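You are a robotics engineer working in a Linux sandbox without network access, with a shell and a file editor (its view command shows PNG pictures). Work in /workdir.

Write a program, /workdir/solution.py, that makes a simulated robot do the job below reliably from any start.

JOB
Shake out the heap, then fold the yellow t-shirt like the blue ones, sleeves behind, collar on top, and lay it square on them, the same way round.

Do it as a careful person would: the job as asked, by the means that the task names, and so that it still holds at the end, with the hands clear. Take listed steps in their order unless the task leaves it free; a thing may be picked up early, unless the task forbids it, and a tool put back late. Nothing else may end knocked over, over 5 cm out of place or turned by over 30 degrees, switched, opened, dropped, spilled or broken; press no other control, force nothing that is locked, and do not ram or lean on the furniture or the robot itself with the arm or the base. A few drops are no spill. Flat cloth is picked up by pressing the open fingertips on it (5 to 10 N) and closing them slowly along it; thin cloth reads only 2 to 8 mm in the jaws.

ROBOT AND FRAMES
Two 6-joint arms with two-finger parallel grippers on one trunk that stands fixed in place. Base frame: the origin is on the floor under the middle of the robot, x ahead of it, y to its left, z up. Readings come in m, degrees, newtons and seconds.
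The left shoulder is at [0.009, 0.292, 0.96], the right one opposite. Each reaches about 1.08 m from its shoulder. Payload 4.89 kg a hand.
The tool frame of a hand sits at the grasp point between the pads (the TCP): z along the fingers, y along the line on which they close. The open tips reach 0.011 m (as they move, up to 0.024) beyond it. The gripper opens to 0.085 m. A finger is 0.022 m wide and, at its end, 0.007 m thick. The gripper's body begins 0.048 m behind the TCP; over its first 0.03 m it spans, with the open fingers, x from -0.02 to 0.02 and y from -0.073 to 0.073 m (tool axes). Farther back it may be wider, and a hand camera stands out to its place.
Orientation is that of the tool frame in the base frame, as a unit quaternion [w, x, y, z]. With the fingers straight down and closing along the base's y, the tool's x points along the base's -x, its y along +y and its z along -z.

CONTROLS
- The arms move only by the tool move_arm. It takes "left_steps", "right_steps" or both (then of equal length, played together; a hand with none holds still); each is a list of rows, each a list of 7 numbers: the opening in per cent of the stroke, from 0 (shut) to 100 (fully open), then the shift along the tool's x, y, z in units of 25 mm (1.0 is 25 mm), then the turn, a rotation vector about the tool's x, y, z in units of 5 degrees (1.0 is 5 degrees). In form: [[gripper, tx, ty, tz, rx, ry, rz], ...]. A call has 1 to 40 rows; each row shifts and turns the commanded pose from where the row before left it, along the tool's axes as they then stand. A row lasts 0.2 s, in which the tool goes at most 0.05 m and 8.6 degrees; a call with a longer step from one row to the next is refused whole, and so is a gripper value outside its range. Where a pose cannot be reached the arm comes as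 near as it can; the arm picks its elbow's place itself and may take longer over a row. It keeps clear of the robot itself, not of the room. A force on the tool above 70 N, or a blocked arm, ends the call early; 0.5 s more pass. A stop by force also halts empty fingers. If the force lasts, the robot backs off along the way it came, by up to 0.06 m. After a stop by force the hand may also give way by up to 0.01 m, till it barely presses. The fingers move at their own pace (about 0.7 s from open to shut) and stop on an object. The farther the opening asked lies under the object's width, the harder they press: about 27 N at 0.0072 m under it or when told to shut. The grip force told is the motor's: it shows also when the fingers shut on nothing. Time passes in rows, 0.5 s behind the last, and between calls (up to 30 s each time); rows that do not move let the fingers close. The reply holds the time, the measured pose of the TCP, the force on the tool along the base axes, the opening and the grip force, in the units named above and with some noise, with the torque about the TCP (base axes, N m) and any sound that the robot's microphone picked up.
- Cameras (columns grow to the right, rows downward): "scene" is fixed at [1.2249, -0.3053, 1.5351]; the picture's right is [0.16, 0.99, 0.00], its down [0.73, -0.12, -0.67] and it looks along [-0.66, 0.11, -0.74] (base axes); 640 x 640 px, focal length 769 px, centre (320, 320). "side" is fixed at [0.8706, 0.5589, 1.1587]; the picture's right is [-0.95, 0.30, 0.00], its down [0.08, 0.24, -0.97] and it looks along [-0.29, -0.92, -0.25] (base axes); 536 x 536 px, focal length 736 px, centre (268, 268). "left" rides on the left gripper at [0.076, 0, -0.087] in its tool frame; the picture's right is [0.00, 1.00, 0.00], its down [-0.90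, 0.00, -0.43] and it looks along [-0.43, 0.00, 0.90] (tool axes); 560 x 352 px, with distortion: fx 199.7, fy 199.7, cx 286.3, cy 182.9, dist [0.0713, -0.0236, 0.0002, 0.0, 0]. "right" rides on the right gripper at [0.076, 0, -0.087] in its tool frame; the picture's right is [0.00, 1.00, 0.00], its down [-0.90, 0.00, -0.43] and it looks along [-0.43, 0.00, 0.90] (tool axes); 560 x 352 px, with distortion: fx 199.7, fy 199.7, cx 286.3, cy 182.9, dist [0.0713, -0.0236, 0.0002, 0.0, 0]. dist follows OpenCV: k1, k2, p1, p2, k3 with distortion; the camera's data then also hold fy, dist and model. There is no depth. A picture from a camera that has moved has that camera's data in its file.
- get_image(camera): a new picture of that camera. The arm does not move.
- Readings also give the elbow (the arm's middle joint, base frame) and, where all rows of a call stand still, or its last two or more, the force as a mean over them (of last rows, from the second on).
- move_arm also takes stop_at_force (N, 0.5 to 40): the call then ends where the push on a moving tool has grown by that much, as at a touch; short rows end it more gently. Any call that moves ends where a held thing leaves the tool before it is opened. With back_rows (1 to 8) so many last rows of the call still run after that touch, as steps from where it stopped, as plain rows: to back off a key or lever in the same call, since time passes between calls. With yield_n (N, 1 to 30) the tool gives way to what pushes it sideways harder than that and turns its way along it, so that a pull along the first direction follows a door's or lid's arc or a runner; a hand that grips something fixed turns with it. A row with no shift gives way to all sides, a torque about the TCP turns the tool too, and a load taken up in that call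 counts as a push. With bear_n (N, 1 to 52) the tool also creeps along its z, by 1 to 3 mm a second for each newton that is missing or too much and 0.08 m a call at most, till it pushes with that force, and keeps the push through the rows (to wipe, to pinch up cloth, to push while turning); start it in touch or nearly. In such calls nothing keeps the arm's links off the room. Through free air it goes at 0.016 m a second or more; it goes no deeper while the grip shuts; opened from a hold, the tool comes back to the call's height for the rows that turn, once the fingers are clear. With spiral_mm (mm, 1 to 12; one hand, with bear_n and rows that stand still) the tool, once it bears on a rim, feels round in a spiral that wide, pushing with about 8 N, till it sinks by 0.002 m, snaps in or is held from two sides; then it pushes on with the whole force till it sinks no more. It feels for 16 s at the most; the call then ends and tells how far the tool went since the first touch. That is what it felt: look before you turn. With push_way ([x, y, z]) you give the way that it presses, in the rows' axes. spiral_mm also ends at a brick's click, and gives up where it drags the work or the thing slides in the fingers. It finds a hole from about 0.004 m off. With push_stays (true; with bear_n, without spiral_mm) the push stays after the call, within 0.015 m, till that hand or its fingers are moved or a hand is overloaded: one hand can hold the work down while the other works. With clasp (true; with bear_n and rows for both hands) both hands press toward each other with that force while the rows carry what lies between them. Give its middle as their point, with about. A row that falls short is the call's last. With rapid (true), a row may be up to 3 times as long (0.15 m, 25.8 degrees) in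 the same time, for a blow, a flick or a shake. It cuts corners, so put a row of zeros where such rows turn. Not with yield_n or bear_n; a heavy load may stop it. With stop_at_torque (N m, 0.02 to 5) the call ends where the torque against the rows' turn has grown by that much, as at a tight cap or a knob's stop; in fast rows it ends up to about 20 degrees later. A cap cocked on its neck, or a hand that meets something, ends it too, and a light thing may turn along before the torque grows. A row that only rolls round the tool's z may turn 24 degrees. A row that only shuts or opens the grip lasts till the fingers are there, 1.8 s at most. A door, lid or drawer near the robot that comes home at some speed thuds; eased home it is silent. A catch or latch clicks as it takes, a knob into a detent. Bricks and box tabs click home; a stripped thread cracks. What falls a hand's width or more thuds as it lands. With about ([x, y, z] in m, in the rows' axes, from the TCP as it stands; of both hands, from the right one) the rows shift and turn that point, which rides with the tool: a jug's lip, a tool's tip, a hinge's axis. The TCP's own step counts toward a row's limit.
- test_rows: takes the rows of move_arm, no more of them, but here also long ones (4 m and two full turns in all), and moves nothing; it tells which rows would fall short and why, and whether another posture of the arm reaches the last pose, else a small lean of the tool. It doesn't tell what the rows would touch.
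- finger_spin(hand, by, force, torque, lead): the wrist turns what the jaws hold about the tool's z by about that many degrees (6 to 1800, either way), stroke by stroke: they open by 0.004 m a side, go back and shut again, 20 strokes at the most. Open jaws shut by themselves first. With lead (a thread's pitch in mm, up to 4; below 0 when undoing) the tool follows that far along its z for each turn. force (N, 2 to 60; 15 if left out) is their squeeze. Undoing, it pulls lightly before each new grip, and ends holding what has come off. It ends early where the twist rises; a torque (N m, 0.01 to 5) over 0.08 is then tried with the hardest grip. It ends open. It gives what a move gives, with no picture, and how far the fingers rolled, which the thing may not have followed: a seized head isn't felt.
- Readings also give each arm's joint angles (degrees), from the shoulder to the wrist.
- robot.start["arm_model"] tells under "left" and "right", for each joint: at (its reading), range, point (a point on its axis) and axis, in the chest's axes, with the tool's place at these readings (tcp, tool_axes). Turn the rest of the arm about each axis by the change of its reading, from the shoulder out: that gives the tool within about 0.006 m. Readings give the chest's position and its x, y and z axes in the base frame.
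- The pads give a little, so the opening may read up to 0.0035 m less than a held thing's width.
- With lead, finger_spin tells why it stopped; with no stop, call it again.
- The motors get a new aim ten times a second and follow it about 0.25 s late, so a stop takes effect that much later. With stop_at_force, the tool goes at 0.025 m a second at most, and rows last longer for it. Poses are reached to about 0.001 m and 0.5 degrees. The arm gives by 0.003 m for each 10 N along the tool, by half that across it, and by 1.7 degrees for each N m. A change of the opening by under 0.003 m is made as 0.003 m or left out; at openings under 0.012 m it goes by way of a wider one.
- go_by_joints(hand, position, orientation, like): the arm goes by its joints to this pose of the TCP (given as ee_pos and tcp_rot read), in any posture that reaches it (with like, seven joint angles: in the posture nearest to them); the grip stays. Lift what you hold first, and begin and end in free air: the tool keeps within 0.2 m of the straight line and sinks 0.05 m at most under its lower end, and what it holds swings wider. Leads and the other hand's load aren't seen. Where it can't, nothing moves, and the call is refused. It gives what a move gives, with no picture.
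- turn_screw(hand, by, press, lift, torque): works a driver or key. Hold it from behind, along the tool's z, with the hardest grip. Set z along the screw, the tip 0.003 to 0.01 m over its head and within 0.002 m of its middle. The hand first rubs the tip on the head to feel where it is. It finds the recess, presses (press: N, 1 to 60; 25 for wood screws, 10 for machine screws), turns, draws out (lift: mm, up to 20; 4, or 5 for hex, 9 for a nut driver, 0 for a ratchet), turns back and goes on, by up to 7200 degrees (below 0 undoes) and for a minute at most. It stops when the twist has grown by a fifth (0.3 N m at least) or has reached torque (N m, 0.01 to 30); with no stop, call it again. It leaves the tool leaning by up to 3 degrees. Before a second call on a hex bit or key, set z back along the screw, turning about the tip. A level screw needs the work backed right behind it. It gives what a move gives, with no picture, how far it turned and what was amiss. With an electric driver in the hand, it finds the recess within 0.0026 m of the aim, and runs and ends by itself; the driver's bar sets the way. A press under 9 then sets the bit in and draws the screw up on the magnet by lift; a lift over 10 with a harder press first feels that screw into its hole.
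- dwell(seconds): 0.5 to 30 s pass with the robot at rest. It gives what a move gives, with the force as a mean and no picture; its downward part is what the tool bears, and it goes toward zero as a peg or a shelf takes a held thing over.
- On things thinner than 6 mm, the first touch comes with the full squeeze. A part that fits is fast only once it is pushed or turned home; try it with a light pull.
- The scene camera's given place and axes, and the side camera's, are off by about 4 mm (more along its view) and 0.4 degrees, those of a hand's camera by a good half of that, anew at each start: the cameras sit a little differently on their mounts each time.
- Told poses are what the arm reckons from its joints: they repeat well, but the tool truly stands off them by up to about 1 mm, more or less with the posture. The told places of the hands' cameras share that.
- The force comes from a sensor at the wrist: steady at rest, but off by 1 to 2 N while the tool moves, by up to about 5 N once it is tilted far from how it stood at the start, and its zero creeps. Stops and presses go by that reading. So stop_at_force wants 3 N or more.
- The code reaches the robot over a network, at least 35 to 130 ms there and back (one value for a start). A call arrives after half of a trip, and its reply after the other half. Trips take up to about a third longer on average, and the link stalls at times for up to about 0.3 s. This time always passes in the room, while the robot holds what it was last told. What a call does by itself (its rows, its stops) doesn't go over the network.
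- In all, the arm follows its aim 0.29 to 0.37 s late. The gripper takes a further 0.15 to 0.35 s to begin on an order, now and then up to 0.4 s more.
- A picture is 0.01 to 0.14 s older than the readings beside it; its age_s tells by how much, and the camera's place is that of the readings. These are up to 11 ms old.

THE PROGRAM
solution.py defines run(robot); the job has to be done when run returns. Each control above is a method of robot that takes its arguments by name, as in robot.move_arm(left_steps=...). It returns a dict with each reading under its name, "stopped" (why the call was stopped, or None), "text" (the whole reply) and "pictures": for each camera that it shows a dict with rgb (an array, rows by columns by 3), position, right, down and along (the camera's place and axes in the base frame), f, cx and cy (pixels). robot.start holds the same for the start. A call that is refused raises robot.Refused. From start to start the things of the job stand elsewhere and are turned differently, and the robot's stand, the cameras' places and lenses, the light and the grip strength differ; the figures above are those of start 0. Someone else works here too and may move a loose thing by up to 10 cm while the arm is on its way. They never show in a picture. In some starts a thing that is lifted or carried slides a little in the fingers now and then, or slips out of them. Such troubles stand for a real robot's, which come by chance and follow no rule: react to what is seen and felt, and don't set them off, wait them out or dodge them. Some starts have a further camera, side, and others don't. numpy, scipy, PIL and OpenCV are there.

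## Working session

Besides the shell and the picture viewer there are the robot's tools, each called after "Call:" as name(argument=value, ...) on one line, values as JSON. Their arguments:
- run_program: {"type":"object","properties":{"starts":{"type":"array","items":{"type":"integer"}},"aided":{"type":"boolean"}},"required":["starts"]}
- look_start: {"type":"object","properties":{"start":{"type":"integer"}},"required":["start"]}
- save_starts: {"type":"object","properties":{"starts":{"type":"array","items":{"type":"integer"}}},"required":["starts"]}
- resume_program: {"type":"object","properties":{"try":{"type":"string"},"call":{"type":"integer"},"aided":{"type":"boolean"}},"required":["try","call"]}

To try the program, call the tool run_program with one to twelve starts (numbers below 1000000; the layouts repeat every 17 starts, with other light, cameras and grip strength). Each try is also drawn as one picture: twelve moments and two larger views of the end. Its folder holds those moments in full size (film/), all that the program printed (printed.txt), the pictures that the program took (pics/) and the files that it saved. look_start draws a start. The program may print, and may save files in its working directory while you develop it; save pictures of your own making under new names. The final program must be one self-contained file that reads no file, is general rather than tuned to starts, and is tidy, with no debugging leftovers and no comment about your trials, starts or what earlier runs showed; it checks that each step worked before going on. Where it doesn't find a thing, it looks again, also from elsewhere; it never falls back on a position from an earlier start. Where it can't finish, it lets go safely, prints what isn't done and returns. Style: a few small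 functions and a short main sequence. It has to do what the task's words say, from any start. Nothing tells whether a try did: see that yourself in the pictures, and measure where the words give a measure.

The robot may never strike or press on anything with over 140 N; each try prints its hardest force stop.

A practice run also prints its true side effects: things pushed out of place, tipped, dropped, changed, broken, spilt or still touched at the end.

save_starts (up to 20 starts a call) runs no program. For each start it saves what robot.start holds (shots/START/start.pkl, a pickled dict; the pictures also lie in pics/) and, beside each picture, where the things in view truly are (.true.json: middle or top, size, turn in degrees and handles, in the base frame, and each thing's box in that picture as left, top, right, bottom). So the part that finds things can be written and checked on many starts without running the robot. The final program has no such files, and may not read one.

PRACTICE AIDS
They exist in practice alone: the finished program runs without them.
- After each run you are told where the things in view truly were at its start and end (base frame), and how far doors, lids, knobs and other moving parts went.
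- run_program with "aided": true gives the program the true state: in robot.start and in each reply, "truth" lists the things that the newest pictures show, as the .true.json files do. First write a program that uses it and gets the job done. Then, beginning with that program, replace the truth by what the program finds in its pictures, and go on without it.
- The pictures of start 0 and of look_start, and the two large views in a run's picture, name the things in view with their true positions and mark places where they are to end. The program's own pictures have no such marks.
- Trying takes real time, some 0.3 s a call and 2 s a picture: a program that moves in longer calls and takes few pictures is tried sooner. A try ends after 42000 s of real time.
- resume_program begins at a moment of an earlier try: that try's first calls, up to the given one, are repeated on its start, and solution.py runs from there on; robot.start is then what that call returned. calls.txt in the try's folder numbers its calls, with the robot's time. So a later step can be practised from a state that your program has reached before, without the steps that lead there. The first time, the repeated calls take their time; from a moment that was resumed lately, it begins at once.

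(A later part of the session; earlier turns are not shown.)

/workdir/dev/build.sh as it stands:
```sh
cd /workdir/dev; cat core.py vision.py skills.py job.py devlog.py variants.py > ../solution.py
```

```bash
cd /workdir/dev; cat vision.py skills.py devlog.py variants.py; cat t4.py mockall.py mock2.py
```

```text
# ---------------------------------------------------------------- seeing

PILE_HEIGHT = 0.042
CELL = 0.002
CORNER = np.array([0.1, -0.7])
GRID = CORNER + CELL * np.moveaxis(np.mgrid[:500, :1050], 0, -1).astype(np.float32)


def cell_of(xy):
    index = np.rint((np.asarray(xy) - CORNER) / CELL).astype(int)
    return np.clip(index[..., 0], 0, GRID.shape[0] - 1), np.clip(index[..., 1], 0, GRID.shape[1] - 1)


def disc(radius):
    size = 2 * int(round(radius / CELL)) + 1
    return cv2.getStructuringElement(cv2.MORPH_ELLIPSE, (size, size))


def morph(mask, operation, radius):
    return cv2.morphologyEx(mask.astype(np.uint8), operation, disc(radius)) > 0


def from_above(picture, height):
    """The picture laid on the grid at that height over the table, and where the view is not hidden by the own fingers."""
    offset = np.dstack([GRID, np.full(GRID.shape[:2], TABLE + height)]) - picture["position"]
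    x, y, z = (offset @ picture[axis] for axis in ("right", "down", "along"))
    x, y = x / np.maximum(z, 0.01), y / np.maximum(z, 0.01)
    r2 = np.minimum(x * x + y * y, 3.0)
    k1, k2, p1, p2, k3 = picture.get("dist", np.zeros(5))
    gain = 1 + r2 * (k1 + r2 * (k2 + r2 * k3))
    u = picture["f"] * (x * gain + 2 * p1 * x * y + p2 * (r2 + 2 * x * x)) + picture["cx"]
    v = picture.get("fy", picture["f"]) * (y * gain + p1 * (r2 + 2 * y * y) + 2 * p2 * x * y) + picture["cy"]
    rows, columns = picture["rgb"].shape[:2]
    seen = (z > 0.01) & (u > 1) & (u < columns - 2) & (v > 1) & (v < rows - 2)
    if "dist" in picture:
        finger = picture.get("opening", STROKE) / 0.27
        seen &= (y < 0.11) | ((np.abs(x) < finger - 0.02) & (y < 0.65)) | ((np.abs(x) > finger + 0.24) & (y < 0.28))
    rgb = cv2.remap(picture["rgb"], u.astype(np.float32), v.astype(np.float32), cv2.INTER_LINEAR)
    return rgb.astype(np.float32), seen


def colours(rgb):
    """Masks of the yellow, red, green and blue cells."""
    r, g, b = np.moveaxis(rgb, -1, 0)
    top = rgb.max(-1) + 12
    return dict(yellow=((np.minimum(r, g) - b) / top > 0.2) & (r > 0.97 * g) & (g > 0.55 * r),
                red=((r - g) / top > 0.36) & ((r - b) / top > 0.4),
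                green=((g - r) / top > 0.15) & ((g - b) / top > 0.2),
                blue=((b - r) / top > 0.38) & (g > r))


def pieces(mask, least):
    """The connected parts of at least that area, filled, the largest first."""
    contours, _ = cv2.findContours(mask.astype(np.uint8), cv2.RETR_EXTERNAL, cv2.CHAIN_APPROX_NONE)
    contours = sorted((c for c in contours if cv2.contourArea(c) * CELL ** 2 > least), key=cv2.contourArea, reverse=True)
    return [cv2.drawContours(np.zeros(mask.shape, np.uint8), [c], 0, 1, -1) > 0 for c in contours]


def shirt_in(picture, height):
    """The cells that the shirt covers in this picture, those of its print, and the cells that the picture shows."""
    rgb, seen = from_above(picture, height)
    colour = {name: mask & seen for name, mask in colours(rgb).items()}
    cloth = morph(colour["yellow"] | colour["red"] | colour["green"], cv2.MORPH_CLOSE, 0.004)
    shirt = np.zeros_like(seen)
    for piece in pieces(cloth, 0.0005):
        if colour["yellow"][piece].mean() > 0.6 and colour["green"][piece].mean() < V.get("green", 0.16):
            shirt |= piece
    return shirt, shirt & colour["red"], seen


def agreed(masks, seens):
    """The cells that are set in every picture that shows them. High parts, which shift from view to view, drop out."""
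    return np.any(masks, 0) & np.all([mask | ~seen for mask, seen in zip(masks, seens)], 0)


def footprint(pictures, height=0.003):
    """The shirt: the cells it covers, its print's place if that shows, and whether it is all in view. None if there is no shirt."""
    shirts, prints, seens = zip(*(shirt_in(picture, height) for picture in pictures))
    found = pieces(agreed(shirts, seens), 0.008)
    if not found:
        return None
    red = GRID[np.any(prints, 0) & found[0]]
    return dict(mask=found[0], middle=GRID[found[0]].mean(0), prints=[red.mean(0)] if len(red) * CELL ** 2 > 0.0003 else [],
                whole=np.any(seens, 0)[morph(found[0], cv2.MORPH_DILATE, 0.004)].all(), height=height)


def has_moved(shirt, picture, place):
    """Whether cloth that lay near place is gone from this picture, or a flat shirt has spread beyond its outline."""
    mask, _, seen = shirt_in(picture, shirt["height"])
    changed = morph(shirt["mask"], cv2.MORPH_ERODE, 0.014) & ~mask
    if not shirt.get("heaped"):
        changed |= mask & ~morph(shirt["mask"], cv2.MORPH_DILATE, 0.024)
    near = np.linalg.norm(GRID - place, axis=-1) < (0.1 if shirt.get("heaped") else 0.06)
    log("   changed", (changed & near & seen).sum() * CELL ** 2, "seen", (near & seen).sum() / near.sum())  # DEV
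    return (changed & near & morph(seen, cv2.MORPH_ERODE, 0.004)).sum() * CELL ** 2 > V.get("moved", 0.0008)


def outline(mask):
    """Points one cell apart round the mask, counter-clockwise."""
    contour = max(cv2.findContours(mask.astype(np.uint8), cv2.RETR_EXTERNAL, cv2.CHAIN_APPROX_NONE)[0], key=len)
    points = CORNER + CELL * contour[:, 0, ::-1]
    if np.sum(points[:, 0] * np.roll(points[:, 1], -1) - points[:, 1] * np.roll(points[:, 0], -1)) < 0:
        points = points[::-1]
    points = sum(np.roll(points, k, 0) for k in (-1, 0, 1)) / 3
    run = np.r_[0, np.cumsum(np.linalg.norm(np.diff(points, axis=0), axis=1))]
    marks = np.arange(0, run[-1], CELL)
    return np.c_[np.interp(marks, run, points[:, 0]), np.interp(marks, run, points[:, 1])]


def corners_of(mask):
    """The outline's outer corners: place, direction into the cloth, and likeness (0 to 1) to a sewn right angle."""
    points = outline(mask)
    def edge(near, far):
        return unit(np.roll(points, -far, 0) - np.roll(points, -near, 0))
    def turning(near, far):
        return wrap(heading(edge(near, far).T) - heading(edge(-far, -near).T))
    wide, close = turning(3, 15), turning(1, 6)
    sharp = turning(0, 8)
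    found = []
    for k in np.flatnonzero((sharp > 40) & np.all([sharp >= np.roll(sharp, s) for s in range(-8, 9)], 0)):
        likeness = np.exp(-((wide[k] - 90) / 30) ** 2 - ((close[k] - 75) / 45) ** 2)
        found.append(dict(at=points[k], inward=unit(edge(3, 15)[k] - edge(-15, -3)[k]), likeness=likeness))
    return found


def cover(mask, origin, along, u, v):
    """The share of a rectangle (ranges u along the direction and v to its left) that the mask covers."""
    a, b = np.meshgrid(np.arange(*u, 0.004), np.arange(*v, 0.004))
    return mask[cell_of(origin + a[..., None] * along + b[..., None] * left_of(along))].mean()


def extent(mask, origin, way, band=0.011):
    """How far the mask reaches from origin along way, within band of that line."""
    cells = GRID[mask] - origin
    return np.max(cells[np.abs(cells @ left_of(way)) < band] @ way, initial=0) + CELL / 2


def middle_line(mask, origin, along, marks):
    """The line midway between the side edges at these distances from origin: its start, its direction, and the widths."""
    left, right = (np.array([extent(mask, origin + u * along, side * left_of(along)) for u in marks]) for side in (1, -1))
    slope, offset = np.polyfit(marks, (left - right) / 2, 1)
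    return origin + offset * left_of(along), unit(along + slope * left_of(along)), left + right


def straight_edge(mask, facing=0):
    """The longest straight edge that faces roughly in this direction: its middle, and the direction from it into the cloth."""
    points, ways = outline(mask), -toward(facing + np.arange(-55, 56))
    depth = points @ ways.T - (points @ ways.T).min(0)
    best = np.argmax(np.maximum(0, 0.02 - depth).sum(0))
    return points[depth[:, best] < 0.015].mean(0), ways[best]


def find_hem(shirt):
    """The hem's middle, left and right corner, the direction toward the collar and half the width, if the hem lies out straight."""
    mask, points = shirt["mask"], outline(shirt["mask"])
    for facing in (0, 180) if shirt["prints"] else (0,):
        middle, along = straight_edge(mask, facing)
        middle, _, widths = middle_line(mask, middle, along, (0.04, 0.06, 0.08))
        if np.abs(widths - 0.315).max() < 0.04 and cover(mask, middle, along, (0.015, 0.08), (-0.12, 0.12)) > 0.95 \
                and all((place - middle) @ along > 0.19 for place in shirt["prints"]):
            points = points[(points - middle) @ along < 0.06]
            corners = [points[np.argmax(points @ (side * left_of(along) - along))] for side in (-1, 1)]
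            return dict(middle=middle, corners=sorted(corners, key=lambda corner: -corner[1]), along=along, half=widths.mean() / 2)
    return None


def side_edge(mask, out, marks):
    """Where the side edge that faces out, fitted at these distances from the hem, meets the hem; and its direction."""
    middle, along = straight_edge(mask)
    out = np.sign(out @ left_of(along)) * left_of(along)
    slope, offset = np.polyfit(marks, [extent(mask, middle + u * along, out) for u in marks], 1)
    return middle + offset * out, unit(along + slope * out)


def rectangle_of(mask):
    """Middle, direction of the long side, length and width of the smallest rectangle round the mask."""
    middle, size, angle = cv2.minAreaRect(outline(mask).astype(np.float32))
    return np.array(middle), toward(angle if size[0] > size[1] else angle + 90), max(size) + CELL, min(size) + CELL


def box_of(mask, along):
    """Middle, length and width of the box round the mask that lies along this direction."""
    axes = np.c_[along, left_of(along)]
    low, high = np.percentile(GRID[mask] @ axes, [0.3, 99.7], axis=0)
    return dict(middle=axes @ (low + high) / 2, along=along, length=high[0] - low[0] + CELL, width=high[1] - low[1] + CELL)


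def band_of(mask, way):
    """The box of a shirt with folded sides, which lies roughly along way; its side edges give the direction."""
    marks = np.linspace(-0.32, 0.32, 9) * box_of(mask, way)["length"]
    _, along, widths = middle_line(mask, GRID[mask].mean(0), way, marks)
    return dict(box_of(mask, along), widths=widths)


def pile_in(pictures):
    """The pile's middle, direction toward its collar, length and width; None unless the pictures show all of it."""
    views, seens = zip(*(from_above(picture, PILE_HEIGHT) for picture in pictures))
    blue, seen = agreed([colours(rgb)["blue"] & seen for rgb, seen in zip(views, seens)], seens), np.any(seens, 0)
    for piece in pieces(morph(blue, cv2.MORPH_OPEN, 0.004), 0.025):
        middle, along, length, width = rectangle_of(piece)
        if length < 0.3 and piece.sum() * CELL ** 2 > 0.8 * length * width and seen[morph(piece, cv2.MORPH_DILATE, 0.004)].all():
            lines = np.hypot(*np.gradient(cv2.GaussianBlur(views[0].mean(-1), (0, 0), 1.2)))
            ends = [cover(lines, middle, s * along, (length / 2 - 0.07, length / 2 - 0.03), (-0.05, 0.05)) for s in (1, -1)]
            return dict(middle=middle, along=along if ends[0] > ends[1] else -along, length=length, width=width, outline=outline(piece)[::5])
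    return None


def bluest(pictures, otherwise):
    """The middle of the largest blue patch in the pictures."""
    views = [from_above(picture, PILE_HEIGHT) for picture in pictures]
    blue = pieces(np.any([colours(rgb)["blue"] & seen for rgb, seen in views], 0), 0.008)
    return GRID[blue[0]].mean(0) if blue else otherwise


def beside(pile, point):
    """How far the point lies outside the pile's outline."""
    return -cv2.pointPolygonTest(pile["outline"].astype(np.float32), tuple(map(float, point)), True)

# ---------------------------------------------------------------- what the hands do

UPRIGHT = dict(lean=(0, 0))


def view_options(hand, eye, target):
    """Postures that put the hand's camera at or near eye, with target in the free part of its picture."""
    options = []
    for short in (0.0, 0.04, 0.08, 0.14):
        place = eye + short * unit((SHOULDER[hand] - eye) * [1, 1, 0])
        aim = unit(target - place)
        for yaw in range(-180, 180, 30):
            lean = unit(aim[:2]) * np.degrees(np.arccos(-aim[2])) - 7 * toward(yaw)
            tip = place - tool_axes(yaw, lean)[0] @ [0.076, 0, -0.087 - TIP]
            options.append((tip, yaw, lean, abs(yaw) + 5000 * short))
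    return dict(zip(("at", "yaw", "lean", "cost"), map(np.array, zip(*options))))


def look(arms, target, **eyes):
    """Pictures of a place on the table from the given eyes, one for each hand named; the other hand parks."""
    poses, _ = arms.choose({hand: view_options(hand, eye, above(target, 0)) for hand, eye in eyes.items()})
    arms.move({hand: dict(pose, grip=STROKE) for hand, pose in poses.items()})
    return [arms.picture(hand) for hand in eyes]


def edge_spot(edge, inward, bite=0.026, height=0.002, play=0, tilt=0):
    """One finger is to stand still on the cloth, bite inside its edge; the other, lower by the tilt, sweeps the edge up to it."""
    return dict(at=edge + (bite - 0.002) * inward, way=inward, slide=bite / 2, play=play, tilt=tilt, height=height, opening=bite + 0.004)


def pinch_options(spot):
    """Postures from which the jaws shut on the spot as they slide along its way, give or take its play."""
    options = []
    for turn in np.arange(-spot["play"], spot["play"] + 1, 10):
        way = toward(heading(spot["way"]) + turn)
        start, end = above(spot["at"] - spot["slide"] * way, spot["height"]), above(spot["at"], spot["height"])
        for yaw in heading(way) + np.array([-90, 90]):
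            for lean in range(-45, 46, 5):
                swing = lean * toward(yaw)
                edge = np.append(np.sign(lean) * 0.009 * np.cos(np.radians(lean)) * toward(yaw), 0.0095 * abs(np.sin(np.radians(lean))))
                cost = (swing ** 2).sum() + 0.2 * turn ** 2 + (5 * abs(wrap(yaw - spot["yaw"])) if "yaw" in spot else 0.2 * abs(wrap(yaw)))
                options.append((start + edge, end + edge, wrap(yaw), swing + spot["tilt"] * way, cost))
    return dict(zip(("at", "end", "yaw", "lean", "cost"), map(np.array, zip(*options))))


def hover(arms, spots, height):
    """Bring the open fingers over the spots; gives the poses in which they will touch."""
    poses, miss = arms.choose({hand: pinch_options(spot) for hand, spot in spots.items()})
    if miss > 0.006:
        raise Trouble("the cloth lies out of reach")
    over = {hand: dict(poses[hand], at=poses[hand]["at"] + height * UP, grip=spot["opening"]) for hand, spot in spots.items()}
    idle = {hand: poses[hand] for hand in HANDS if hand not in spots and np.linalg.norm(arms.at(hand) - PARK[hand]) > 0.01}
    arms.move({**over, **idle})
    return {hand: poses[hand] for hand in spots}


def pinch(arms, shirt, spots):
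    """See that the shirt still lies as it lay, press the open fingertips on the spots and shut them slowly along it."""
    poses = hover(arms, spots, 0.14 if shirt.get("heaped") else 0.08)
    seen_again = np.linalg.norm(shirt["middle"] - arms.doubted) < 0.005
    if not seen_again and any([has_moved(shirt, arms.picture(hand), spot["at"]) for hand, spot in spots.items()]):
        arms.doubted = shirt["middle"]
        raise Missed("the shirt has been moved")
    arms.move({h: dict(p, at=p["at"] + 0.018 * UP) for h, p in poses.items()},
              dict({h: dict(at=p["at"] + 0.001 * UP) for h, p in poses.items()}, rows=2, rigid=True))
    lines = {h: toward(pose["yaw"] + 90) for h, pose in poses.items()}
    slides = {h: np.append(np.copysign(spots[h]["slide"], line @ spots[h]["way"]) * line, 0) for h, line in lines.items()}
    arms.move(dict({h: {} for h in poses}, rows=2, rigid=True),
              dict({h: dict(at=arms.at(h) + slides[h], grip=0.0) for h in poses}, rows=4, ramp=True, rigid=True), bear_n=V.get("press", 6))
    arms.picked.update(poses)
    if not all(arms.holds(hand) for hand in poses):
        release(arms, list(poses), opening=0.04)
        raise Missed("the fingers shut on nothing")


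def release(arms, hands, way=(0, 0), wipe=0.025, opening=0.018):
    """Open the fingers, stroke on along way so that the rear one lays the edge flat, and rise."""
    way = np.append(way, 0)
    arms.move(dict({h: dict(at=arms.at(h) + opening / 2 * way, grip=opening) for h in hands}, rows=3),
              dict({h: dict(at=arms.at(h) + (opening / 2 + wipe) * way) for h in hands}, rows=2),
              dict({h: dict(at=arms.at(h) + (opening / 2 + wipe) * way + 0.06 * UP) for h in hands}, rows=2))


def let_go(arms):
    """Put what is still held back where it was taken, open the fingers and raise them clear of the cloth."""
    shut = [h for h in HANDS if arms.pose[h]["grip"] == 0 and h in arms.picked]
    heights = {h: max(0.1, arms.at(h)[2] - TABLE) for h in HANDS}
    raised = {h: dict(at=above(arms.at(h), heights[h])) for h in HANDS}
    back = [{h: dict(arms.picked[h], at=above(arms.picked[h]["at"], height or heights[h])) for h in shut} for height in (None, 0.015)]
    for step in (lambda: arms.move(raised, *back), lambda: shut and release(arms, shut, opening=0.04)):
        try:
            step()
        except (Trouble, arms.robot.Refused):
            pass


def turn_over(arms, shirt, edge, target, way, height):
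    """Take the cloth by this point of its edge with the left hand and turn it over along way, onto the target."""
    pinch(arms, shirt, dict(left=edge_spot(edge, way)))
    start, lean = arms.at("left"), arms.pose["left"]["lean"]
    travel = above(target - 0.03 * way, height) - start
    arc = [(t, travel * (1 - np.cos(np.pi * t)) / 2 + 0.4 * np.linalg.norm(travel) * np.sin(np.pi * t) * UP) for t in np.arange(1, 7) / 6]
    arms.move(*(dict(left=dict(at=start + shift, lean=(1 - t) * lean), step=0.035) for t, shift in arc))
    release(arms, ["left"], way)


def shifted(arms, shift, rise, **rest):
    """A stop for both hands, upright, this far from where they are."""
    return dict({h: dict(at=arms.at(h) + np.append(shift, rise), **UPRIGHT) for h in HANDS}, **rest)


def abreast(x, y, height, span, **rest):
    return {hand: dict(rest, at=above((x, y + side * span / 2), height)) for hand, side in zip(HANDS, (1, -1))}


def span_of(arms):
    return np.linalg.norm(arms.at("left") - arms.at("right"))


def stretch(arms, most):
    """Draw the hands apart till the cloth between them is just taut, or to this span."""
    x, y, z = (arms.at("left") + arms.at("right")) / 2
    while span_of(arms) < most - 0.01:
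        arms.move(dict(abreast(x, y, z - TABLE, most), step=0.01), stop_at_force=3)
        if arms.reply["stopped"] and arms.force("right")[1] - arms.force("left")[1] > 4:
            return span_of(arms) - 0.015
    return most


def between(arms):
    return (arms.at("left") + arms.at("right"))[:2] / 2


def farthest(arms, y, yaws):
    """How far ahead both hands get, abreast as they are and just over the table."""
    for x in np.arange(0.8, 0.5, -0.01):
        goal = abreast(x, y, 0.01, span_of(arms), lean=np.zeros(2))
        if not best_postures({h: lean_options(dict(goal[h], yaw=yaws[h]), LEANS[np.hypot(*LEANS.T) < 51]) for h in HANDS}, arms.blocks)[1]:
            break
    return x


def retried(step, arms, *arguments):
    """Do a step that begins with a look; after a miss, do it again."""
    for tries_left in (2, 1, 0):
        try:
            return step(arms, *arguments)
        except Missed as missed:
            log("missed", missed)  # DEV
            if not tries_left:
                raise
            let_go(arms)

# ---------------------------------------------------------------- DEV
import time as _time, json as _json
V = {}
_T0 = _time.time()
_LOG = []
def log(*a):
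    _LOG.append(" ".join(str(x) for x in a))
    if V.get("echo"): print(_LOG[-1])
    else: open("log.txt", "w").write("\n".join(_LOG) + "\n")
def log_move(arms, n, hands):
    r = arms.reply
    extra = [l for l in r["text"].split("\n") if ("short" in l or "sound" in l or "heard" in l or "left the" in l)]
    log(f"[{_time.time()-_T0:5.0f}s {r['clock']:6.1f}] {n:2d}r", *(f"{h[0]}:{np.round(arms.measured(h)['at'],3).tolist()} y{arms.pose[h]['yaw']:.0f} l{np.round(arms.pose[h]['lean']).astype(int).tolist()} w{1000*r[h+'_width']:.1f} F{r[h+'_ft_force']}" for h in hands), r["stopped"] or "", *extra)
def log_picture(r, cam):
    for t in r.get("truth", []):
        if "yellow" in t["name"]: log("   truth", cam, {k: v for k, v in t.items() if k not in ("name", "box", "corners")}); break
    else: log("   pic", cam)
def setup(robot):
    np.set_printoptions(precision=3, suppress=True)
    th = {}
    for t in robot.start.get("truth", []): th.setdefault(t["name"], t["centre"][:2])
    key = [v for k in ("small yellow t-shirt", "folded blue t-shirt") for v in th.get(k, (0, 0))]
    s = min(SIGN, key=lambda k: np.linalg.norm(np.array(SIGN[k]) - key)) if th else -1
    c = robot.start['clock']
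    V.update(VARIANTS.get(s, {}) if c < 1 else RESUME[min(RESUME, key=lambda k: abs(k - c))])
    log("layout", s, V, key, SIGN.get(s))
SIGN = {0: [0.868, -0.247, 0.585, -0.151], 1: [0.815, 0.093, 0.577, 0.184], 2: [0.677, -0.077, 0.432, 0.054], 3: [0.758, -0.036, 0.497, 0.073], 4: [0.762, -0.004, 0.469, -0.022], 5: [0.799, 0.076, 0.503, 0.166], 6: [0.821, 0.125, 0.511, 0.086], 7: [0.693, -0.268, 0.383, -0.181], 8: [0.743, 0.08, 0.526, 0.113], 9: [0.676, -0.035, 0.381, 0.062], 10: [0.816, -0.246, 0.478, -0.235], 11: [0.779, 0.046, 0.499, -0.011], 12: [0.717, 0.096, 0.518, 0.242], 13: [0.762, 0.063, 0.444, -0.026], 14: [0.742, 0.004, 0.469, 0.05], 15: [0.859, -0.206, 0.5, -0.195], 16: [0.824, 0.18, 0.56, 0.264]}
VARIANTS={}
RESUME={}
from replay import *
V['echo']=False
class A: pass
for lane in (0.5,0.53,0.555):
  print('lane',lane)
  for x in (0.3,0.33,0.355,0.38,0.41):
    row=[]
    for yaw in (60,70,80,90,100,110,120,130):
        sp={h:dict(edge_spot(np.array([x,lane+s*0.07]),AHEAD,0.038,0.003,40,6),yaw=y) for h,s,y in (('left',1,-90),('right',-1,90))}
        o={h:pinch_options(sp[h]) for h in HANDS}
        for h,op in o.items():
            outward=heading((op['at']-SHOULDER[h]).T)+(10 if h=='left' else -10); op['yaw']=outward+wrap(op['yaw']-outward)
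        k=np.abs(o['right']['yaw']-yaw)<1; o['right']={n:v[k] for n,v in o['right'].items()}
        p,m=best_postures(o,{})
        row.append(f"{yaw}:{1000*m:4.1f}/{np.linalg.norm(p['right']['lean']):2.0f}")
    print('  x',x,' '.join(row))
  a=A(); a.blocks={}; a.at=lambda h:np.array([0,0.067 if h=='left' else -0.067,0])
  print('  farthest',{yaw:round(farthest(a,lane,dict(left=-90,right=yaw)),2) for yaw in (60,70,80,90,100,110,120,130)})
import sys,io,contextlib
from mock2 import *
for n in map(int,sys.argv[1:]):
    mod={}; exec(open('/workdir/solution.py').read(),mod)
    mod['V']['echo']=True; m=Mock(n,mod); b=io.StringIO()
    try:
        with contextlib.redirect_stdout(b): mod['run'](m)
    except Exception:
        import traceback; traceback.print_exc()
    L=b.getvalue().split('\n'); open(f'/tmp/m{n}.txt','w').write(b.getvalue().replace(' F[0, 0, 0]',''))
    inf=[l for l in L if 'infeas' in l]
    print('START',n,round(m.r['clock']),[l[:60] for l in L if any(k in l for k in ('trouble','lane ','hem end','top limit','missed','pile now'))],len(inf),inf[:1],inf[-1:])
"""offline dry run with flat decals for the cloth"""
import pickle, json, sys, time, numpy as np, cv2
from scipy.spatial.transform import Rotation as Rot
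class Refused(Exception): pass
HALF=np.array([(0,.16),(.25,.16),(.25,.2),(.32,.205),(.38,.15),(.43,.06),(.415,0)])
FLAT=np.vstack([HALF,HALF[-2::-1]*[1,-1]])
FLOP=np.array([(0,.16),(.22,.16),(.24,.22),(.29,.22),(.29,-.22),(.24,-.22),(.22,-.16),(0,-.16)])
class Mock:
    Refused=Refused
    def __init__(s,n,mod):
        s.start=pickle.load(open(f'/workdir/shots/{n}/start.pkl','rb')); s.mod=mod
        seen={}
        for c in ['scene','left','right','side']:
            for th in json.load(open(f'/workdir/shots/{n}/pics/000_{c}.true.json'))['things']: seen[(th['name'],tuple(th['centre']))]=th
        s.th=list(seen.values()); s.r=dict(s.start); s.r['pictures']={}
        y=s.th[0]; c=np.array(y['centre'][:2]); oc=np.array(y['own_corners'])[:,:2]
        d=(oc[2]-oc[3])/np.linalg.norm(oc[2]-oc[3]); n_=np.array([-d[1],d[0]]); A=oc[2]+.025*d; B=oc[3]-.025*d
        s.poly=np.array([A,A-.06*d+.06*n_,A-.1*d+.09*n_,B+.1*d+.09*n_,B+.06*d+.06*n_,B,B+.06*d-.06*n_,B+.1*d-.09*n_,A-.1*d-.09*n_,A-.06*d-.06*n_]); s.releases=0
        s.pile=[t for t in s.th if 'blue' in t['name']][0]; s.collar=None
    def move_arm(s,left_steps=None,right_steps=None,rapid=False,**kw):
        r=dict(s.r); r['stopped']=None; rel=False
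        for h,rows in (('left',left_steps),('right',right_steps)):
            if not rows: continue
            assert len(rows)<=40
            p=np.array(r[h+'_ee_pos']); R=Rot.from_quat(np.roll(r[h+'_tcp_rot'],-1)).as_matrix()
            taut='stop_at_force' in kw and np.linalg.norm(np.array(s.r['left_ee_pos'])-s.r['right_ee_pos'])>0.36
            if taut: rows=rows[:1]; r['stopped']='force'
            r[h+'_ft_force']=[0,(-3 if h=='left' else 3)*int(taut),0]
            for i,row in enumerate(rows):
                k=3 if rapid else 1
                assert np.linalg.norm(row[1:4])<=2*k and np.linalg.norm(row[4:])*5<=8.6*k and 0<=row[0]<=100,row
                p=p+R@np.array(row[1:4])*0.025; R=R@Rot.from_rotvec(np.array(row[4:])*5,degrees=True).as_matrix()
            if r[h+'_width']<0.005 and rows[-1][0]>10: rel=True
            r[h+'_width']=max(0.004,rows[-1][0]*0.00085)
            r[h+'_ee_pos']=p.tolist(); r[h+'_tcp_rot']=np.roll(Rot.from_matrix(R).as_quat(),1).tolist(); n=len(rows)
        if kw.get('bear_n')==4: s.poly=s.poly+(np.array(r['left_ee_pos'])-s.r['left_ee_pos'])[:2]
        if rel: s.released((np.array(s.r['left_ee_pos'])+s.r['right_ee_pos'])[:2]/2)
        if s.releases==6 and r['left_width']<0.005 and r['left_ee_pos'][2]>0.94 and not rel: s.poly[:,0]=np.minimum(s.poly[:,0],r['left_ee_pos'][0]+0.21)
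        r['clock']+=0.2*n+0.6; s.r=r; return r
    def released(s,m):
        s.releases+=1
        if s.releases==1: s.poly=FLOP*[-1,1]+m+[0.25,0]
        if s.releases==2: s.origin=m+[0.026,0]; s.poly=FLAT*[-1,1]+s.origin
        if s.releases in (3,4,5,6):
            k=-1 if s.releases<5 else 1; v=(s.poly[:,1]-s.origin[1])*k; s.poly[:,1]=s.origin[1]+k*np.minimum(v,np.where((s.poly[:,0]>s.origin[0]-0.1)&(s.releases%2==1),0.15,0.09))
        if s.releases==7:
            x=s.poly[:,0].max() if s.mod['V'].get('way')!='A' else s.poly[:,0].max()-0.21
            s.poly=np.array([(x,.09),(x-.22,.09),(x-.22,-.09),(x,-.09)])+[0,s.origin[1]]; s.z=0.75
        if s.releases==8:
            a=np.radians(s.pile['yaw']+90); M=np.array([[np.cos(a),np.sin(a)],[-np.sin(a),np.cos(a)]])
            s.poly=np.array([(-.03,.09),(.19,.09),(.19,-.09),(-.03,-.09)])@M+m; s.z=0.797
    def get_image(s,camera):
        if camera not in('left','right'): return dict(s.r,pictures={camera:s.start['pictures'][camera]})
        p=np.array(s.r[camera+'_ee_pos']); R=Rot.from_quat(np.roll(s.r[camera+'_tcp_rot'],-1)).as_matrix()
        pic=dict(s.start['pictures'][camera],position=p+R@[.076,0,-.087],right=R@[0,1,0],down=R@[-.9023,0,-.4311],along=R@[-.4311,0,.9023])
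        im=np.full((352,560,3),(130,150,155),np.uint8)
        from util import project
        def draw(poly,z,col):
            pts=np.vstack([np.linspace(a,b,20) for a,b in zip(poly,np.roll(poly,-1,0))])
            u,v=project(pic,np.c_[pts,np.full(len(pts),z)])
            ok=u>-9e3
            if ok.sum()>2: cv2.fillPoly(im,[np.rint(np.c_[u,v][ok]*16).astype(np.int32)],col,cv2.LINE_AA,4)
        a=np.radians(s.pile['yaw']+90); M=np.array([[np.cos(a),np.sin(a)],[-np.sin(a),np.cos(a)]])
        draw(np.array([(-.112,-.088),(.10,-.088),(.10,.088),(-.112,.088)])@M+s.pile['centre'][:2],.782,(60,125,185))
        draw(np.array([(.05,-.04),(.06,-.04),(.06,.04),(.05,.04)])@M+s.pile['centre'][:2],.782,(40,95,150))
        if not (s.releases==7 and s.r['left_width']<0.005): draw(s.poly,getattr(s,'z',.742),(220,170,50))
        if s.releases>=7 and s.r['left_width']>0.005: draw(s.poly.mean(0)+np.array([(0,0),(.03,0),(.03,.03),(0,.03)]),s.z,(230,70,50))
        pic['rgb']=im
        return dict(pictures={camera:pic})
if __name__=='__main__':
    for n in sys.argv[1:]:
        mod={}; exec(open('/workdir/solution.py').read(),mod)
        if 'V' in mod: mod['V']['echo']=True
        t=time.time(); m=Mock(int(n),mod); print('START',n); mod['run'](m); print('END clock',round(m.r['clock']),'cpu',round(time.time()-t,1))
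```

```bash
cd /workdir/dev; bash build.sh; time python mockall.py 12 16 1 5; grep -n -A14 "^band" /tmp/m12.txt | cut -c1-220 | head -60; grep -n "^pile\|^wall" /tmp/m12.txt /tmp/m16.txt
```

```text
START 12 175 ['hem end 0.71 0', 'top limit 0.5849999999999999 excess 0.2060000071525575 pull ', 'pile now (array([-0.001, -0.   ]), np.float64(0.076217651367'] 0 [] []
START 16 178 ['hem end 0.7 0', 'top limit 0.5549999999999998 excess 0.23794784601696406 pull', 'pile now (array([-0.001,  0.   ]), np.float64(0.207412719726'] 14 ["   infeasible 0.0034 {'left': array([0.606, 0.707, 0.742]), 'right': array([0.607, 0.421, 0.745])}"] ["   infeasible 0.0003 {'left': array([0.703, 0.702, 0.748]), 'right': array([0.703, 0.419, 0.748])}"]
START 1 162 ['hem end 0.755 0', 'top limit 0.6449999999999999 excess 0.14386045117871527 pull', 'pile now (array([-0.001, -0.   ]), np.float64(-0.04866433143'] 2 ["   infeasible 0.0008 {'left': array([0.781, 0.647, 0.748]), 'right': array([0.781, 0.365, 0.748])}"] ["   infeasible 0.0008 {'left': array([0.781, 0.647, 0.748]), 'right': array([0.781, 0.365, 0.748])}"]
START 5 164 ['hem end 0.755 0', 'top limit 0.6449999999999999 excess 0.14600000715255745 pull', 'pile now (array([-0.001, -0.   ]), np.float64(-0.00262832641'] 2 ["   infeasible 0.0009 {'left': array([0.781, 0.654, 0.748]), 'right': array([0.781, 0.371, 0.748])}"] ["   infeasible 0.0009 {'left': array([0.781, 0.654, 0.748]), 'right': array([0.781, 0.371, 0.748])}"]
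120:band {'middle': array([0.568, 0.55 ]), 'along': array([1., 0.]), 'length': np.float64(0.42599999499320984), 'width': np.float64(0.1859998960494995), 'widths': array([0.186, 0.186, 0.186, 0.186, 0.186, 0.186, 0.186, 0
121-[    4s  129.8] 19r l:[0.366, 0.619, 0.822] y-90 l[6, 0] w42.0 r:[0.364, 0.477, 0.824] y120 l[-2, 16] w42.0 
122-   pic left
123-   changed 0.0 seen 0.9883556810162315
124-   pic right
125-   changed 0.0 seen 1.0
126-[    5s  131.2]  4r l:[0.366, 0.619, 0.743] y-90 l[6, 0] w42.0 r:[0.364, 0.477, 0.745] y120 l[-2, 16] w42.0 
127-[    5s  133.0]  6r l:[0.385, 0.619, 0.743] y-90 l[6, 0] w4.0 r:[0.381, 0.487, 0.745] y120 l[-2, 16] w4.0 
128-top limit 0.5849999999999999 excess 0.2060000071525575 pull 0.04282667094396503
129-[    5s  135.6] 10r l:[0.342, 0.619, 0.989] y-90 l[0, -6] w4.0 r:[0.338, 0.487, 0.989] y120 l[0, 18] w4.0 
130-[    5s  138.2] 10r l:[0.495, 0.619, 0.794] y-90 l[0, 0] w4.0 r:[0.491, 0.487, 0.794] y120 l[12, 18] w4.0 
131-[    5s  139.4]  3r l:[0.407, 0.616, 0.794] y-90 l[0, -6] w4.0 r:[0.403, 0.484, 0.794] y120 l[0, 12] w4.0 
132-   pic left
133-   pic right
134-hem seen from [0.405 0.55 ] middle [0.548 0.55 ] askew 0.0 lead 0.002
/tmp/m12.txt:7:pile [0.513 0.24 ] [0.939 0.343] 0.21661580693721771 0.18020969223976135
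/tmp/m12.txt:10:wall 0.87
/tmp/m12.txt:147:pile [0.513 0.24 ] [0.94  0.342] 0.21631425213813782 0.18058198285102844
/tmp/m12.txt:162:pile now (array([-0.001, -0.   ]), np.float64(0.0762176513671875), 0.21639921855926514, 0.17956828665733338)
/tmp/m16.txt:7:pile [0.555 0.262] [0.927 0.375] 0.21646961164474487 0.18065543067455292
/tmp/m16.txt:10:wall 0.9100000619888305
/tmp/m16.txt:161:pile [0.555 0.262] [0.928 0.371] 0.2163579125404358 0.18072042953968048
/tmp/m16.txt:176:pile now (array([-0.001,  0.   ]), np.float64(0.20741271972655895), 0.21644158256053925, 0.17947922241687775)
real	0m24.865s
user	0m23.843s
sys	0m1.700s
```

```bash
cd /workdir; ls -d */ ; ls tries 2>/dev/null | tail -14; cat dev/lg.sh; cat dev/ends.py; cat dev/replay.py; cat dev/packets.py
```

```text
dev/
pics/
runs/
shots/
start0/
for r in "$@"; do echo == $r; grep -v "^\[" /workdir/runs/$r/log.txt | grep -v "   pic\|truth\|changed\|corners\|^layout\|^pile \[\|^area\|infeas" | sed 's/np.float64//g; s/array//g' | sed -E 's/([0-9]\.[0-9]{3})[0-9]+/\1/g; s/  +/ /g' | awk '/^fold in/{printf "%s/%s:%s ", $3,$4,$NF; f=1; next} f{print ""; f=0} {print}' | cut -c1-230; done
import sys,glob,os,re,subprocess
# ends.py out run...  : strip, packet, final top view, final scene for each run
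out=sys.argv[1]; items=[]
for run in sys.argv[2:]:
    fs=sorted(glob.glob(f'/workdir/runs/{run}/pics/*.png')); import json
    P=[(int(os.path.basename(f)[:3]),os.path.basename(f)[4:-4],json.load(open(f[:-3]+'json'))['position'][2]) for f in fs]
    high=[p[0] for p in P if p[1]=='left' and p[2]>1.25 and p[0]>0]
    mid=[p[0] for p in P if p[1]=='left' and 1.17<p[2]<1.21 and p[0]>high[-1]]
    last=[p[0] for p in P if p[1]=='right'][-1]
    items.append(f"{run}:{high[-1]}@0.745@0.26,{mid[-1] if mid else high[-1]}@0.755,{last}@0.797,-1")
subprocess.run(['python','/workdir/dev/sheet.py',out,'4',os.environ.get('SZ','380')]+items)
import numpy as np,glob,os
from util import *
mod={}; exec(open('/workdir/solution.py').read(),mod); mod['V']['echo']=True
globals().update({k:v for k,v in mod.items() if not k.startswith('__')})
def P(run,k,opening=0.085):
    f=[f for f in sorted(glob.glob(f'/workdir/runs/{run}/pics/*.png')) if int(os.path.basename(f)[:3])==k]
    return [dict(load(x),opening=opening) for x in f][0]
from replay import *
import sys,re,json
for d in sorted(sum([glob.glob(f'/workdir/runs/{p}_start*') for p in sys.argv[1:]],[])):
    run=os.path.basename(d); T=open(d+'/log.txt').read()
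    if '\npacket' not in T: continue
    fs=sorted(glob.glob(d+'/pics/*.png'))
    Q=[(int(os.path.basename(f)[:3]),os.path.basename(f)[4:-4],json.load(open(f[:-3]+'json'))['position'][2]) for f in fs]
    high=[p[0] for p in Q if p[1]=='left' and p[2]>1.25 and p[0]>0]
    mid=[p[0] for p in Q if p[1]=='left' and 1.17<p[2]<1.21 and p[0]>high[-1]]
    if not mid: continue
    s=footprint([P(run,high[-1])])['mask']; b=band_of(s,AHEAD)
    k=footprint([P(run,mid[-1])],0.012)['mask']; c=band_of(k,AHEAD)
    def endang(m,b,sg):
        v=np.linspace(-0.06,0.06,7); e=[extent(m,b['middle']+x*left_of(b['along']),sg*b['along'],0.006) for x in v]
        return -sg*np.degrees(np.arctan(np.polyfit(v,e,1)[0]))+heading(b['along'])
    after=T[T.rindex('\nband'):]; L=[l for l in after.split('\n') if l.startswith('[')]
    w=re.findall(r'w(\d+\.\d)',L[2]); y=re.findall(r' y(-?\d+)',L[2])
    ex=re.search(r'excess (\S+) pull (\S+)',after)
    fold=c['middle']-c['length']/2*c['along']; side=(fold-b['middle'])@left_of(b['along'])
    f=footprint([P(run,[p[0] for p in Q if p[1]=='right'][-1])],0.058)['mask']; g=band_of(f,AHEAD)
    print(run,'L%2d'%(int(run[9:])%17),f"y{b['middle'][1]:.2f} strip {heading(b['along']):5.1f} hem {endang(s,b,1):5.1f} top {endang(s,b,-1):5.1f} w{b['width']:.3f} | packet {heading(c['along']):5.1f} fold {endang(k,c,-1):5.1f} foldside {side:6.3f} w{c['width']:.3f} | final w{g['width']:.3f} fold-axis {endang(f,g,-1)-heading(g['along']):5.1f} | grips",w,y, ex and [round(float(x),2) for x in ex.groups()])
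```

```bash
cd /workdir/dev; python packets.py 017 018 019 2>&1 | cut -c1-240; sed -n '/^band/,$p' ../runs/019_start695006/log.txt | cut -c1-200 | grep -v "truth" | head -50
```

```text
017_start35 L 1 y0.47 strip  -7.1 hem  -7.3 top  -5.0 w0.198 | packet  -4.0 fold  -5.0 foldside -0.012 w0.206 | final w0.212 fold-axis  -0.1 | grips ['3.5', '2.9'] ['-97', '103'] [0.09, 0.07]
017_start36 L 2 y0.42 strip  -4.1 hem  -4.0 top  -4.4 w0.188 | packet  -2.7 fold  -1.2 foldside -0.004 w0.197 | final w0.211 fold-axis   4.6 | grips ['3.2', '4.1'] ['-94', '86'] [0.04, 0.04]
017_start38 L 4 y0.33 strip   1.6 hem  -1.6 top   0.2 w0.198 | packet   0.6 fold  -0.6 foldside -0.000 w0.198 | final w0.194 fold-axis  -0.3 | grips ['6.7', '3.9'] ['-78', '92'] [0.03, 0.03]
017_start39 L 5 y0.49 strip   0.8 hem   7.4 top   1.6 w0.182 | packet   7.0 fold   9.9 foldside -0.025 w0.187 | final w0.223 fold-axis  11.8 | grips ['3.6', '4.3'] ['-89', '91'] [0.15, 0.07]
017_start41 L 7 y0.19 strip  -0.7 hem  -5.1 top  -2.5 w0.189 | packet  -1.4 fold   1.6 foldside -0.012 w0.198 | final w0.206 fold-axis  -2.7 | grips ['5.7', '5.3'] ['-91', '89'] [0.05, 0.05]
017_start43 L 9 y0.43 strip   3.1 hem  -0.7 top   1.9 w0.195 | packet  11.1 fold  12.9 foldside -0.035 w0.201 | final w0.222 fold-axis   8.1 | grips ['3.2', '3.8'] ['-87', '93'] [0.05, 0.05]
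017_start44 L10 y0.20 strip  -2.6 hem  -3.8 top  -4.9 w0.189 | packet  -0.2 fold   1.0 foldside -0.012 w0.196 | final w0.199 fold-axis   0.6 | grips ['3.2', '6.1'] ['-93', '87'] [0.03, 0.03]
017_start47 L13 y0.33 strip  -1.2 hem   1.0 top  -4.7 w0.188 | packet  -2.2 fold   3.9 foldside -0.007 w0.198 | final w0.210 fold-axis   4.0 | grips ['2.9', '4.8'] ['-91', '89'] [0.04, 0.04]
017_start49 L15 y0.19 strip  -2.0 hem  -0.8 top  -3.6 w0.192 | packet  -0.6 fold  -1.3 foldside -0.008 w0.193 | final w0.199 fold-axis   1.8 | grips ['2.9', '3.8'] ['-92', '88'] [0.03, 0.03]
018_start42 L 8 y0.46 strip   0.9 hem   3.3 top   1.0 w0.186 | packet   8.6 fold   8.0 foldside -0.008 w0.185 | final w0.184 fold-axis  -0.7 | grips ['2.9', '4.7'] ['-89', '91'] [0.1, 0.06]
018_start45 L11 y0.34 strip   1.8 hem  -1.6 top  -0.6 w0.182 | packet   4.3 fold   5.9 foldside -0.009 w0.181 | final w0.192 fold-axis   2.4 | grips ['3.6', '4.0'] ['-88', '92'] [0.04, 0.04]
018_start48 L14 y0.41 strip   2.7 hem   2.8 top   0.6 w0.182 | packet   7.3 fold  10.5 foldside -0.026 w0.195 | final w0.190 fold-axis  -2.9 | grips ['4.7', '7.2'] ['-87', '93'] [0.04, 0.04]
018_start51 L 0 y0.20 strip  -0.5 hem  -4.1 top  -2.3 w0.181 | packet   1.8 fold   1.1 foldside -0.002 w0.185 | final w0.186 fold-axis  -2.3 | grips ['3.1', '5.4'] ['-91', '89'] [0.04, 0.04]
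018_start52 L 1 y0.49 strip   1.2 hem   4.2 top  -0.6 w0.179 | packet   7.7 fold   7.0 foldside -0.019 w0.179 | final w0.186 fold-axis  -1.1 | grips ['3.2', '4.0'] ['-89', '101'] [0.16, 0.06]
018_start56 L 5 y0.50 strip   4.7 hem   3.8 top   2.7 w0.173 | packet   9.2 fold   8.9 foldside -0.007 w0.174 | final w0.212 fold-axis   7.6 | grips ['3.8', '3.5'] ['-85', '105'] [0.15, 0.05]
018_start60 L 9 y0.43 strip   2.8 hem  -1.1 top   0.3 w0.184 | packet   8.1 fold  11.0 foldside -0.024 w0.199 | final w0.215 fold-axis   8.8 | grips ['5.9', '4.7'] ['-87', '93'] [0.05, 0.05]
018_start63 L12 y0.55 strip  -3.0 hem  -2.8 top  -5.5 w0.185 | packet   4.6 fold   5.5 foldside -0.021 w0.182 | final w0.198 fold-axis   7.7 | grips ['4.6', '2.8'] ['-93', '127'] [0.16, 0.01]
018_start64 L13 y0.33 strip   0.2 hem   3.5 top  -3.9 w0.185 | packet   5.0 fold   3.7 foldside -0.022 w0.186 | final w0.194 fold-axis   1.2 | grips ['2.7', '4.7'] ['-90', '90'] [0.04, 0.04]
018_start67 L16 y0.54 strip  -1.3 hem  -5.3 top  -4.5 w0.199 | packet   7.5 fold   6.3 foldside -0.021 w0.201 | final w0.220 fold-axis   0.7 | grips ['2.9', '3.6'] ['-71', '129'] [0.12, 0.0]
019_start278479 L 2 y0.43 strip   2.0 hem  -5.7 top  -0.4 w0.180 | packet  11.1 fold  13.5 foldside -0.014 w0.191 | final w0.194 fold-axis   4.1 | grips ['5.1', '6.7'] ['-88', '92'] [0.04, 0.04]
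019_start285605 L 5 y0.49 strip   4.2 hem   7.1 top   4.0 w0.166 | packet   3.7 fold   3.7 foldside -0.006 w0.166 | final w0.193 fold-axis   7.1 | grips ['4.0', '6.8'] ['-86', '94'] [0.16, 0.05]
019_start33329 L 9 y0.43 strip   1.0 hem  -0.7 top   0.0 w0.185 | packet   5.5 fold  10.5 foldside -0.024 w0.200 | final w0.221 fold-axis  13.9 | grips ['7.7', '5.6'] ['-89', '91'] [0.05, 0.05]
019_start400458 L 6 y0.43 strip   2.8 hem   4.3 top   0.2 w0.180 | packet   2.5 fold   7.8 foldside -0.015 w0.181 | final w0.181 fold-axis   4.0 | grips ['3.6', '4.3'] ['-87', '93'] [0.07, 0.06]
019_start519778 L 3 y0.43 strip   1.0 hem  -4.1 top  -2.4 w0.186 | packet   7.9 fold  14.7 foldside -0.029 w0.198 | final w0.201 fold-axis   6.1 | grips ['4.4', '6.5'] ['-89', '101'] [0.05, 0.05]
019_start591533 L 1 y0.50 strip   5.7 hem   4.5 top   3.2 w0.179 | packet   4.6 fold   5.9 foldside -0.004 w0.185 | final w0.187 fold-axis  -1.3 | grips ['3.3', '6.8'] ['-84', '96'] [0.17, 0.05]
019_start695006 L12 y0.55 strip  -0.7 hem  -2.5 top  -3.9 w0.177 | packet   5.3 fold   9.5 foldside -0.019 w0.182 | final w0.212 fold-axis  13.7 | grips ['5.1', '3.9'] ['-91', '129'] [0.15, 0.0]
019_start724051 L 4 y0.33 strip   1.3 hem   2.8 top   1.6 w0.180 | packet   5.6 fold   6.4 foldside -0.019 w0.180 | final w0.199 fold-axis   4.9 | grips ['3.8', '4.5'] ['-89', '91'] [0.04, 0.04]
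019_start770266 L13 y0.32 strip   4.2 hem   1.2 top   1.4 w0.190 | packet   2.8 fold   3.5 foldside -0.000 w0.207 | final w0.207 fold-axis  -0.4 | grips ['3.6', '3.2'] ['-76', '94'] [0.03, 0.03]
019_start825341 L 8 y0.44 strip   2.0 hem   3.3 top   0.3 w0.180 | packet   3.9 fold   5.6 foldside -0.006 w0.180 | final w0.193 fold-axis  -6.6 | grips ['4.5', '5.3'] ['-88', '92'] [0.1, 0.06]
019_start827455 L14 y0.42 strip   0.3 hem  -1.9 top  -1.4 w0.178 | packet   1.5 fold   5.0 foldside -0.013 w0.178 | final w0.189 fold-axis  -1.5 | grips ['2.8', '4.5'] ['-90', '90'] [0.04, 0.04]
band {'middle': array([0.511, 0.554]), 'along': array([ 1.   , -0.013]), 'length': np.float64(0.4350899134114739), 'width': np.float64(0.17747254677301744), 'widths': array([0.178, 0.176, 0.176, 0.174
[ 3086s  150.5] 23r l:[0.312, 0.627, 0.822] y-91 l[6, 0] w48.3 F[0.8, -0.3, 0.9] r:[0.311, 0.478, 0.826] y129 l[-12, 24] w48.3 F[-1.1, -0.2, 0.6] 
   changed 0.0 seen 0.9882978723404255
   changed 0.0 seen 1.0
[ 3121s  152.8]  4r l:[0.312, 0.627, 0.743] y-91 l[6, 0] w48.3 F[-0.2, -0.6, 1.3] r:[0.312, 0.478, 0.747] y129 l[-11, 23] w48.3 F[-0.7, 0.0, 0.4] 
[ 3255s  155.5]  6r l:[0.334, 0.627, 0.745] y-91 l[6, 0] w5.1 F[-2.1, -0.2, 8.2] r:[0.328, 0.494, 0.747] y129 l[-11, 23] w3.9 F[-2.8, -1.8, 7.2] 
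top limit 0.5849999999999999 excess 0.15365519925662607 pull 0.0
[ 3389s  158.6] 10r l:[0.334, 0.627, 0.96] y-91 l[0, -4] w3.9 F[0.6, -0.3, 0.5] r:[0.327, 0.494, 0.959] y129 l[-2, 18] w3.9 F[-0.5, 0.6, 0.3] 
[ 3505s  161.2]  9r l:[0.478, 0.624, 0.794] y-91 l[0, 0] w3.9 F[0.0, -0.3, 0.5] r:[0.471, 0.492, 0.793] y129 l[12, 18] w3.9 F[-1.2, 0.2, -1.0] 
[ 3575s  162.7]  3r l:[0.408, 0.62, 0.794] y-91 l[6, -6] w3.9 F[0.8, -0.3, 0.4] r:[0.401, 0.488, 0.793] y129 l[6, 12] w3.9 F[-0.9, 0.3, 0.1] 
hem seen from [0.405 0.555] corners [[ 0.192  0.085]
 [ 0.19  -0.083]] middle [0.596 0.554]
[ 3679s  164.9]  4r l:[0.499, 0.62, 0.834] y-91 l[0, 0] w3.9 F[-0.2, -0.7, 0.1] r:[0.492, 0.488, 0.833] y129 l[0, 24] w3.9 F[-1.2, -0.2, 0.1] 
hem seen from [0.496 0.555] corners [[ 0.095  0.084]
 [ 0.097 -0.084]] middle [0.592 0.554]
[ 3760s  166.9]  3r l:[0.555, 0.619, 0.829] y-91 l[0, 0] w3.9 F[0.2, -0.3, 0.4] r:[0.548, 0.487, 0.828] y129 l[18, 24] w3.9 F[-1.7, 0.3, 0.6] 
hem seen from [0.552 0.554] corners [[ 0.039  0.086]
 [ 0.043 -0.086]] middle [0.593 0.554]
[ 3885s  169.2]  4r l:[0.596, 0.618, 0.757] y-91 l[0, 0] w4.5 F[0.7, -0.5, 2.1] r:[0.59, 0.486, 0.757] y129 l[18, 30] w3.9 F[-1.2, -1.2, 2.6] 
[ 4021s  171.8]  7r l:[0.618, 0.617, 0.817] y-91 l[0, 0] w22.5 F[0.4, -0.5, -0.1] r:[0.612, 0.486, 0.816] y129 l[18, 36] w21.9 F[-0.9, -0.6, 1.0] 
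[ 4054s  176.9] 21r l:[0.45, 0.801, 1.101] y0 l[0, 0] w84.9 F[0.6, -0.6, -0.2] r:[0.554, 0.209, 1.042] y-30 l[-3, 4] w84.9 F[-1.1, -0.2, 0.0] 
pile [0.516 0.241] [0.94  0.341] 0.21098118615150452 0.17794026029109955
[ 4067s  180.6] 13r l:[0.558, 0.554, 1.075] y0 l[-2, 0] w84.9 F[0.3, 0.6, -0.3] r:[0.449, -0.351, 1.098] y0 l[0, 0] w84.9 F[-0.3, -0.4, 0.1] 
packet {'middle': array([0.528, 0.547]), 'along': array([0.996, 0.092]), 'length': np.float64(0.22925139535597577), 'width': np.float64(0.18188113850310367), 'widths': array([0.182, 0.184, 0.186, 0.18
[ 4083s  185.6] 19r l:[0.425, 0.601, 0.826] y-85 l[6, 1] w47.7 F[-0.1, -0.3, 0.6] r:[0.436, 0.481, 0.829] y95 l[5, 15] w48.0 F[-0.8, 0.9, 0.5] 
   changed 0.0 seen 0.9833687190375089
   changed 0.0 seen 1.0
[ 4130s  187.8]  4r l:[0.425, 0.601, 0.747] y-85 l[6, 1] w48.0 F[1.2, -0.5, 1.9] r:[0.437, 0.481, 0.749] y95 l[5, 15] w48.0 F[-0.4, -0.4, 1.5] 
[ 4320s  190.9]  6r l:[0.447, 0.603, 0.747] y-85 l[6, 1] w8.4 F[0.1, 0.4, 8.5] r:[0.46, 0.484, 0.749] y95 l[5, 15] w7.2 F[-0.5, 0.6, 4.4] 
[ 4471s  193.2]  7r l:[0.541, 0.611, 0.993] y-85 l[0, 0] w7.5 F[0.1, -1.1, -0.4] r:[0.553, 0.492, 0.994] y95 l[18, 33] w6.9 F[-1.1, 1.1, 0.3] 
[ 4685s  196.4]  7r l:[0.647, 0.356, 1.02] y-70 l[0, 0] w7.5 F[1.1, -1.1, -0.3] r:[0.689, 0.244, 1.019] y110 l[6, 12] w6.9 F[-0.4, 0.3, 0.2] 
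pile now (array([ 0.007, -0.006]), np.float64(0.10943222045898438), 0.20746945929527283, 0.1904041726589203)
[ 4862s  199.5]  8r l:[0.524, 0.312, 0.918] y-70 l[0, 0] w7.5 F[0.8, -0.8, -0.1] r:[0.567, 0.2, 0.917] y110 l[-6, 0] w6.9 F[-0.2, -0.7, 1.1] 
[ 5052s  202.7]  7r l:[0.418, 0.273, 0.8] y-70 l[0, 0] w7.5 F[1.0, 0.2, 0.8] r:[0.463, 0.162, 0.799] y110 l[-6, 0] w6.9 F[-0.1, -0.1, 1.7] 
[ 5108s  204.9]  7r l:[0.39, 0.263, 0.86] y-70 l[0, 0] w29.7 F[0.5, -0.4, 0.2] r:[0.434, 0.152, 0.859] y110 l[-6, 0] w29.7 F[-0.7, -0.5, -0.8] 
[ 5122s  209.0] 15r l:[0.453, 0.801, 1.099] y0 l[0, 0] w85.2 F[0.1, -0.6, 0.4] r:[0.556, 0.24, 1.045] y0 l[-3, 0] w85.2 F[-0.7, -0.7, 0.0] 
```

```bash
cd /workdir/dev; SZ=400 python ends.py /tmp/e.png 019_start695006 019_start33329 019_start519778 019_start285605
```

```text
(no output)
```

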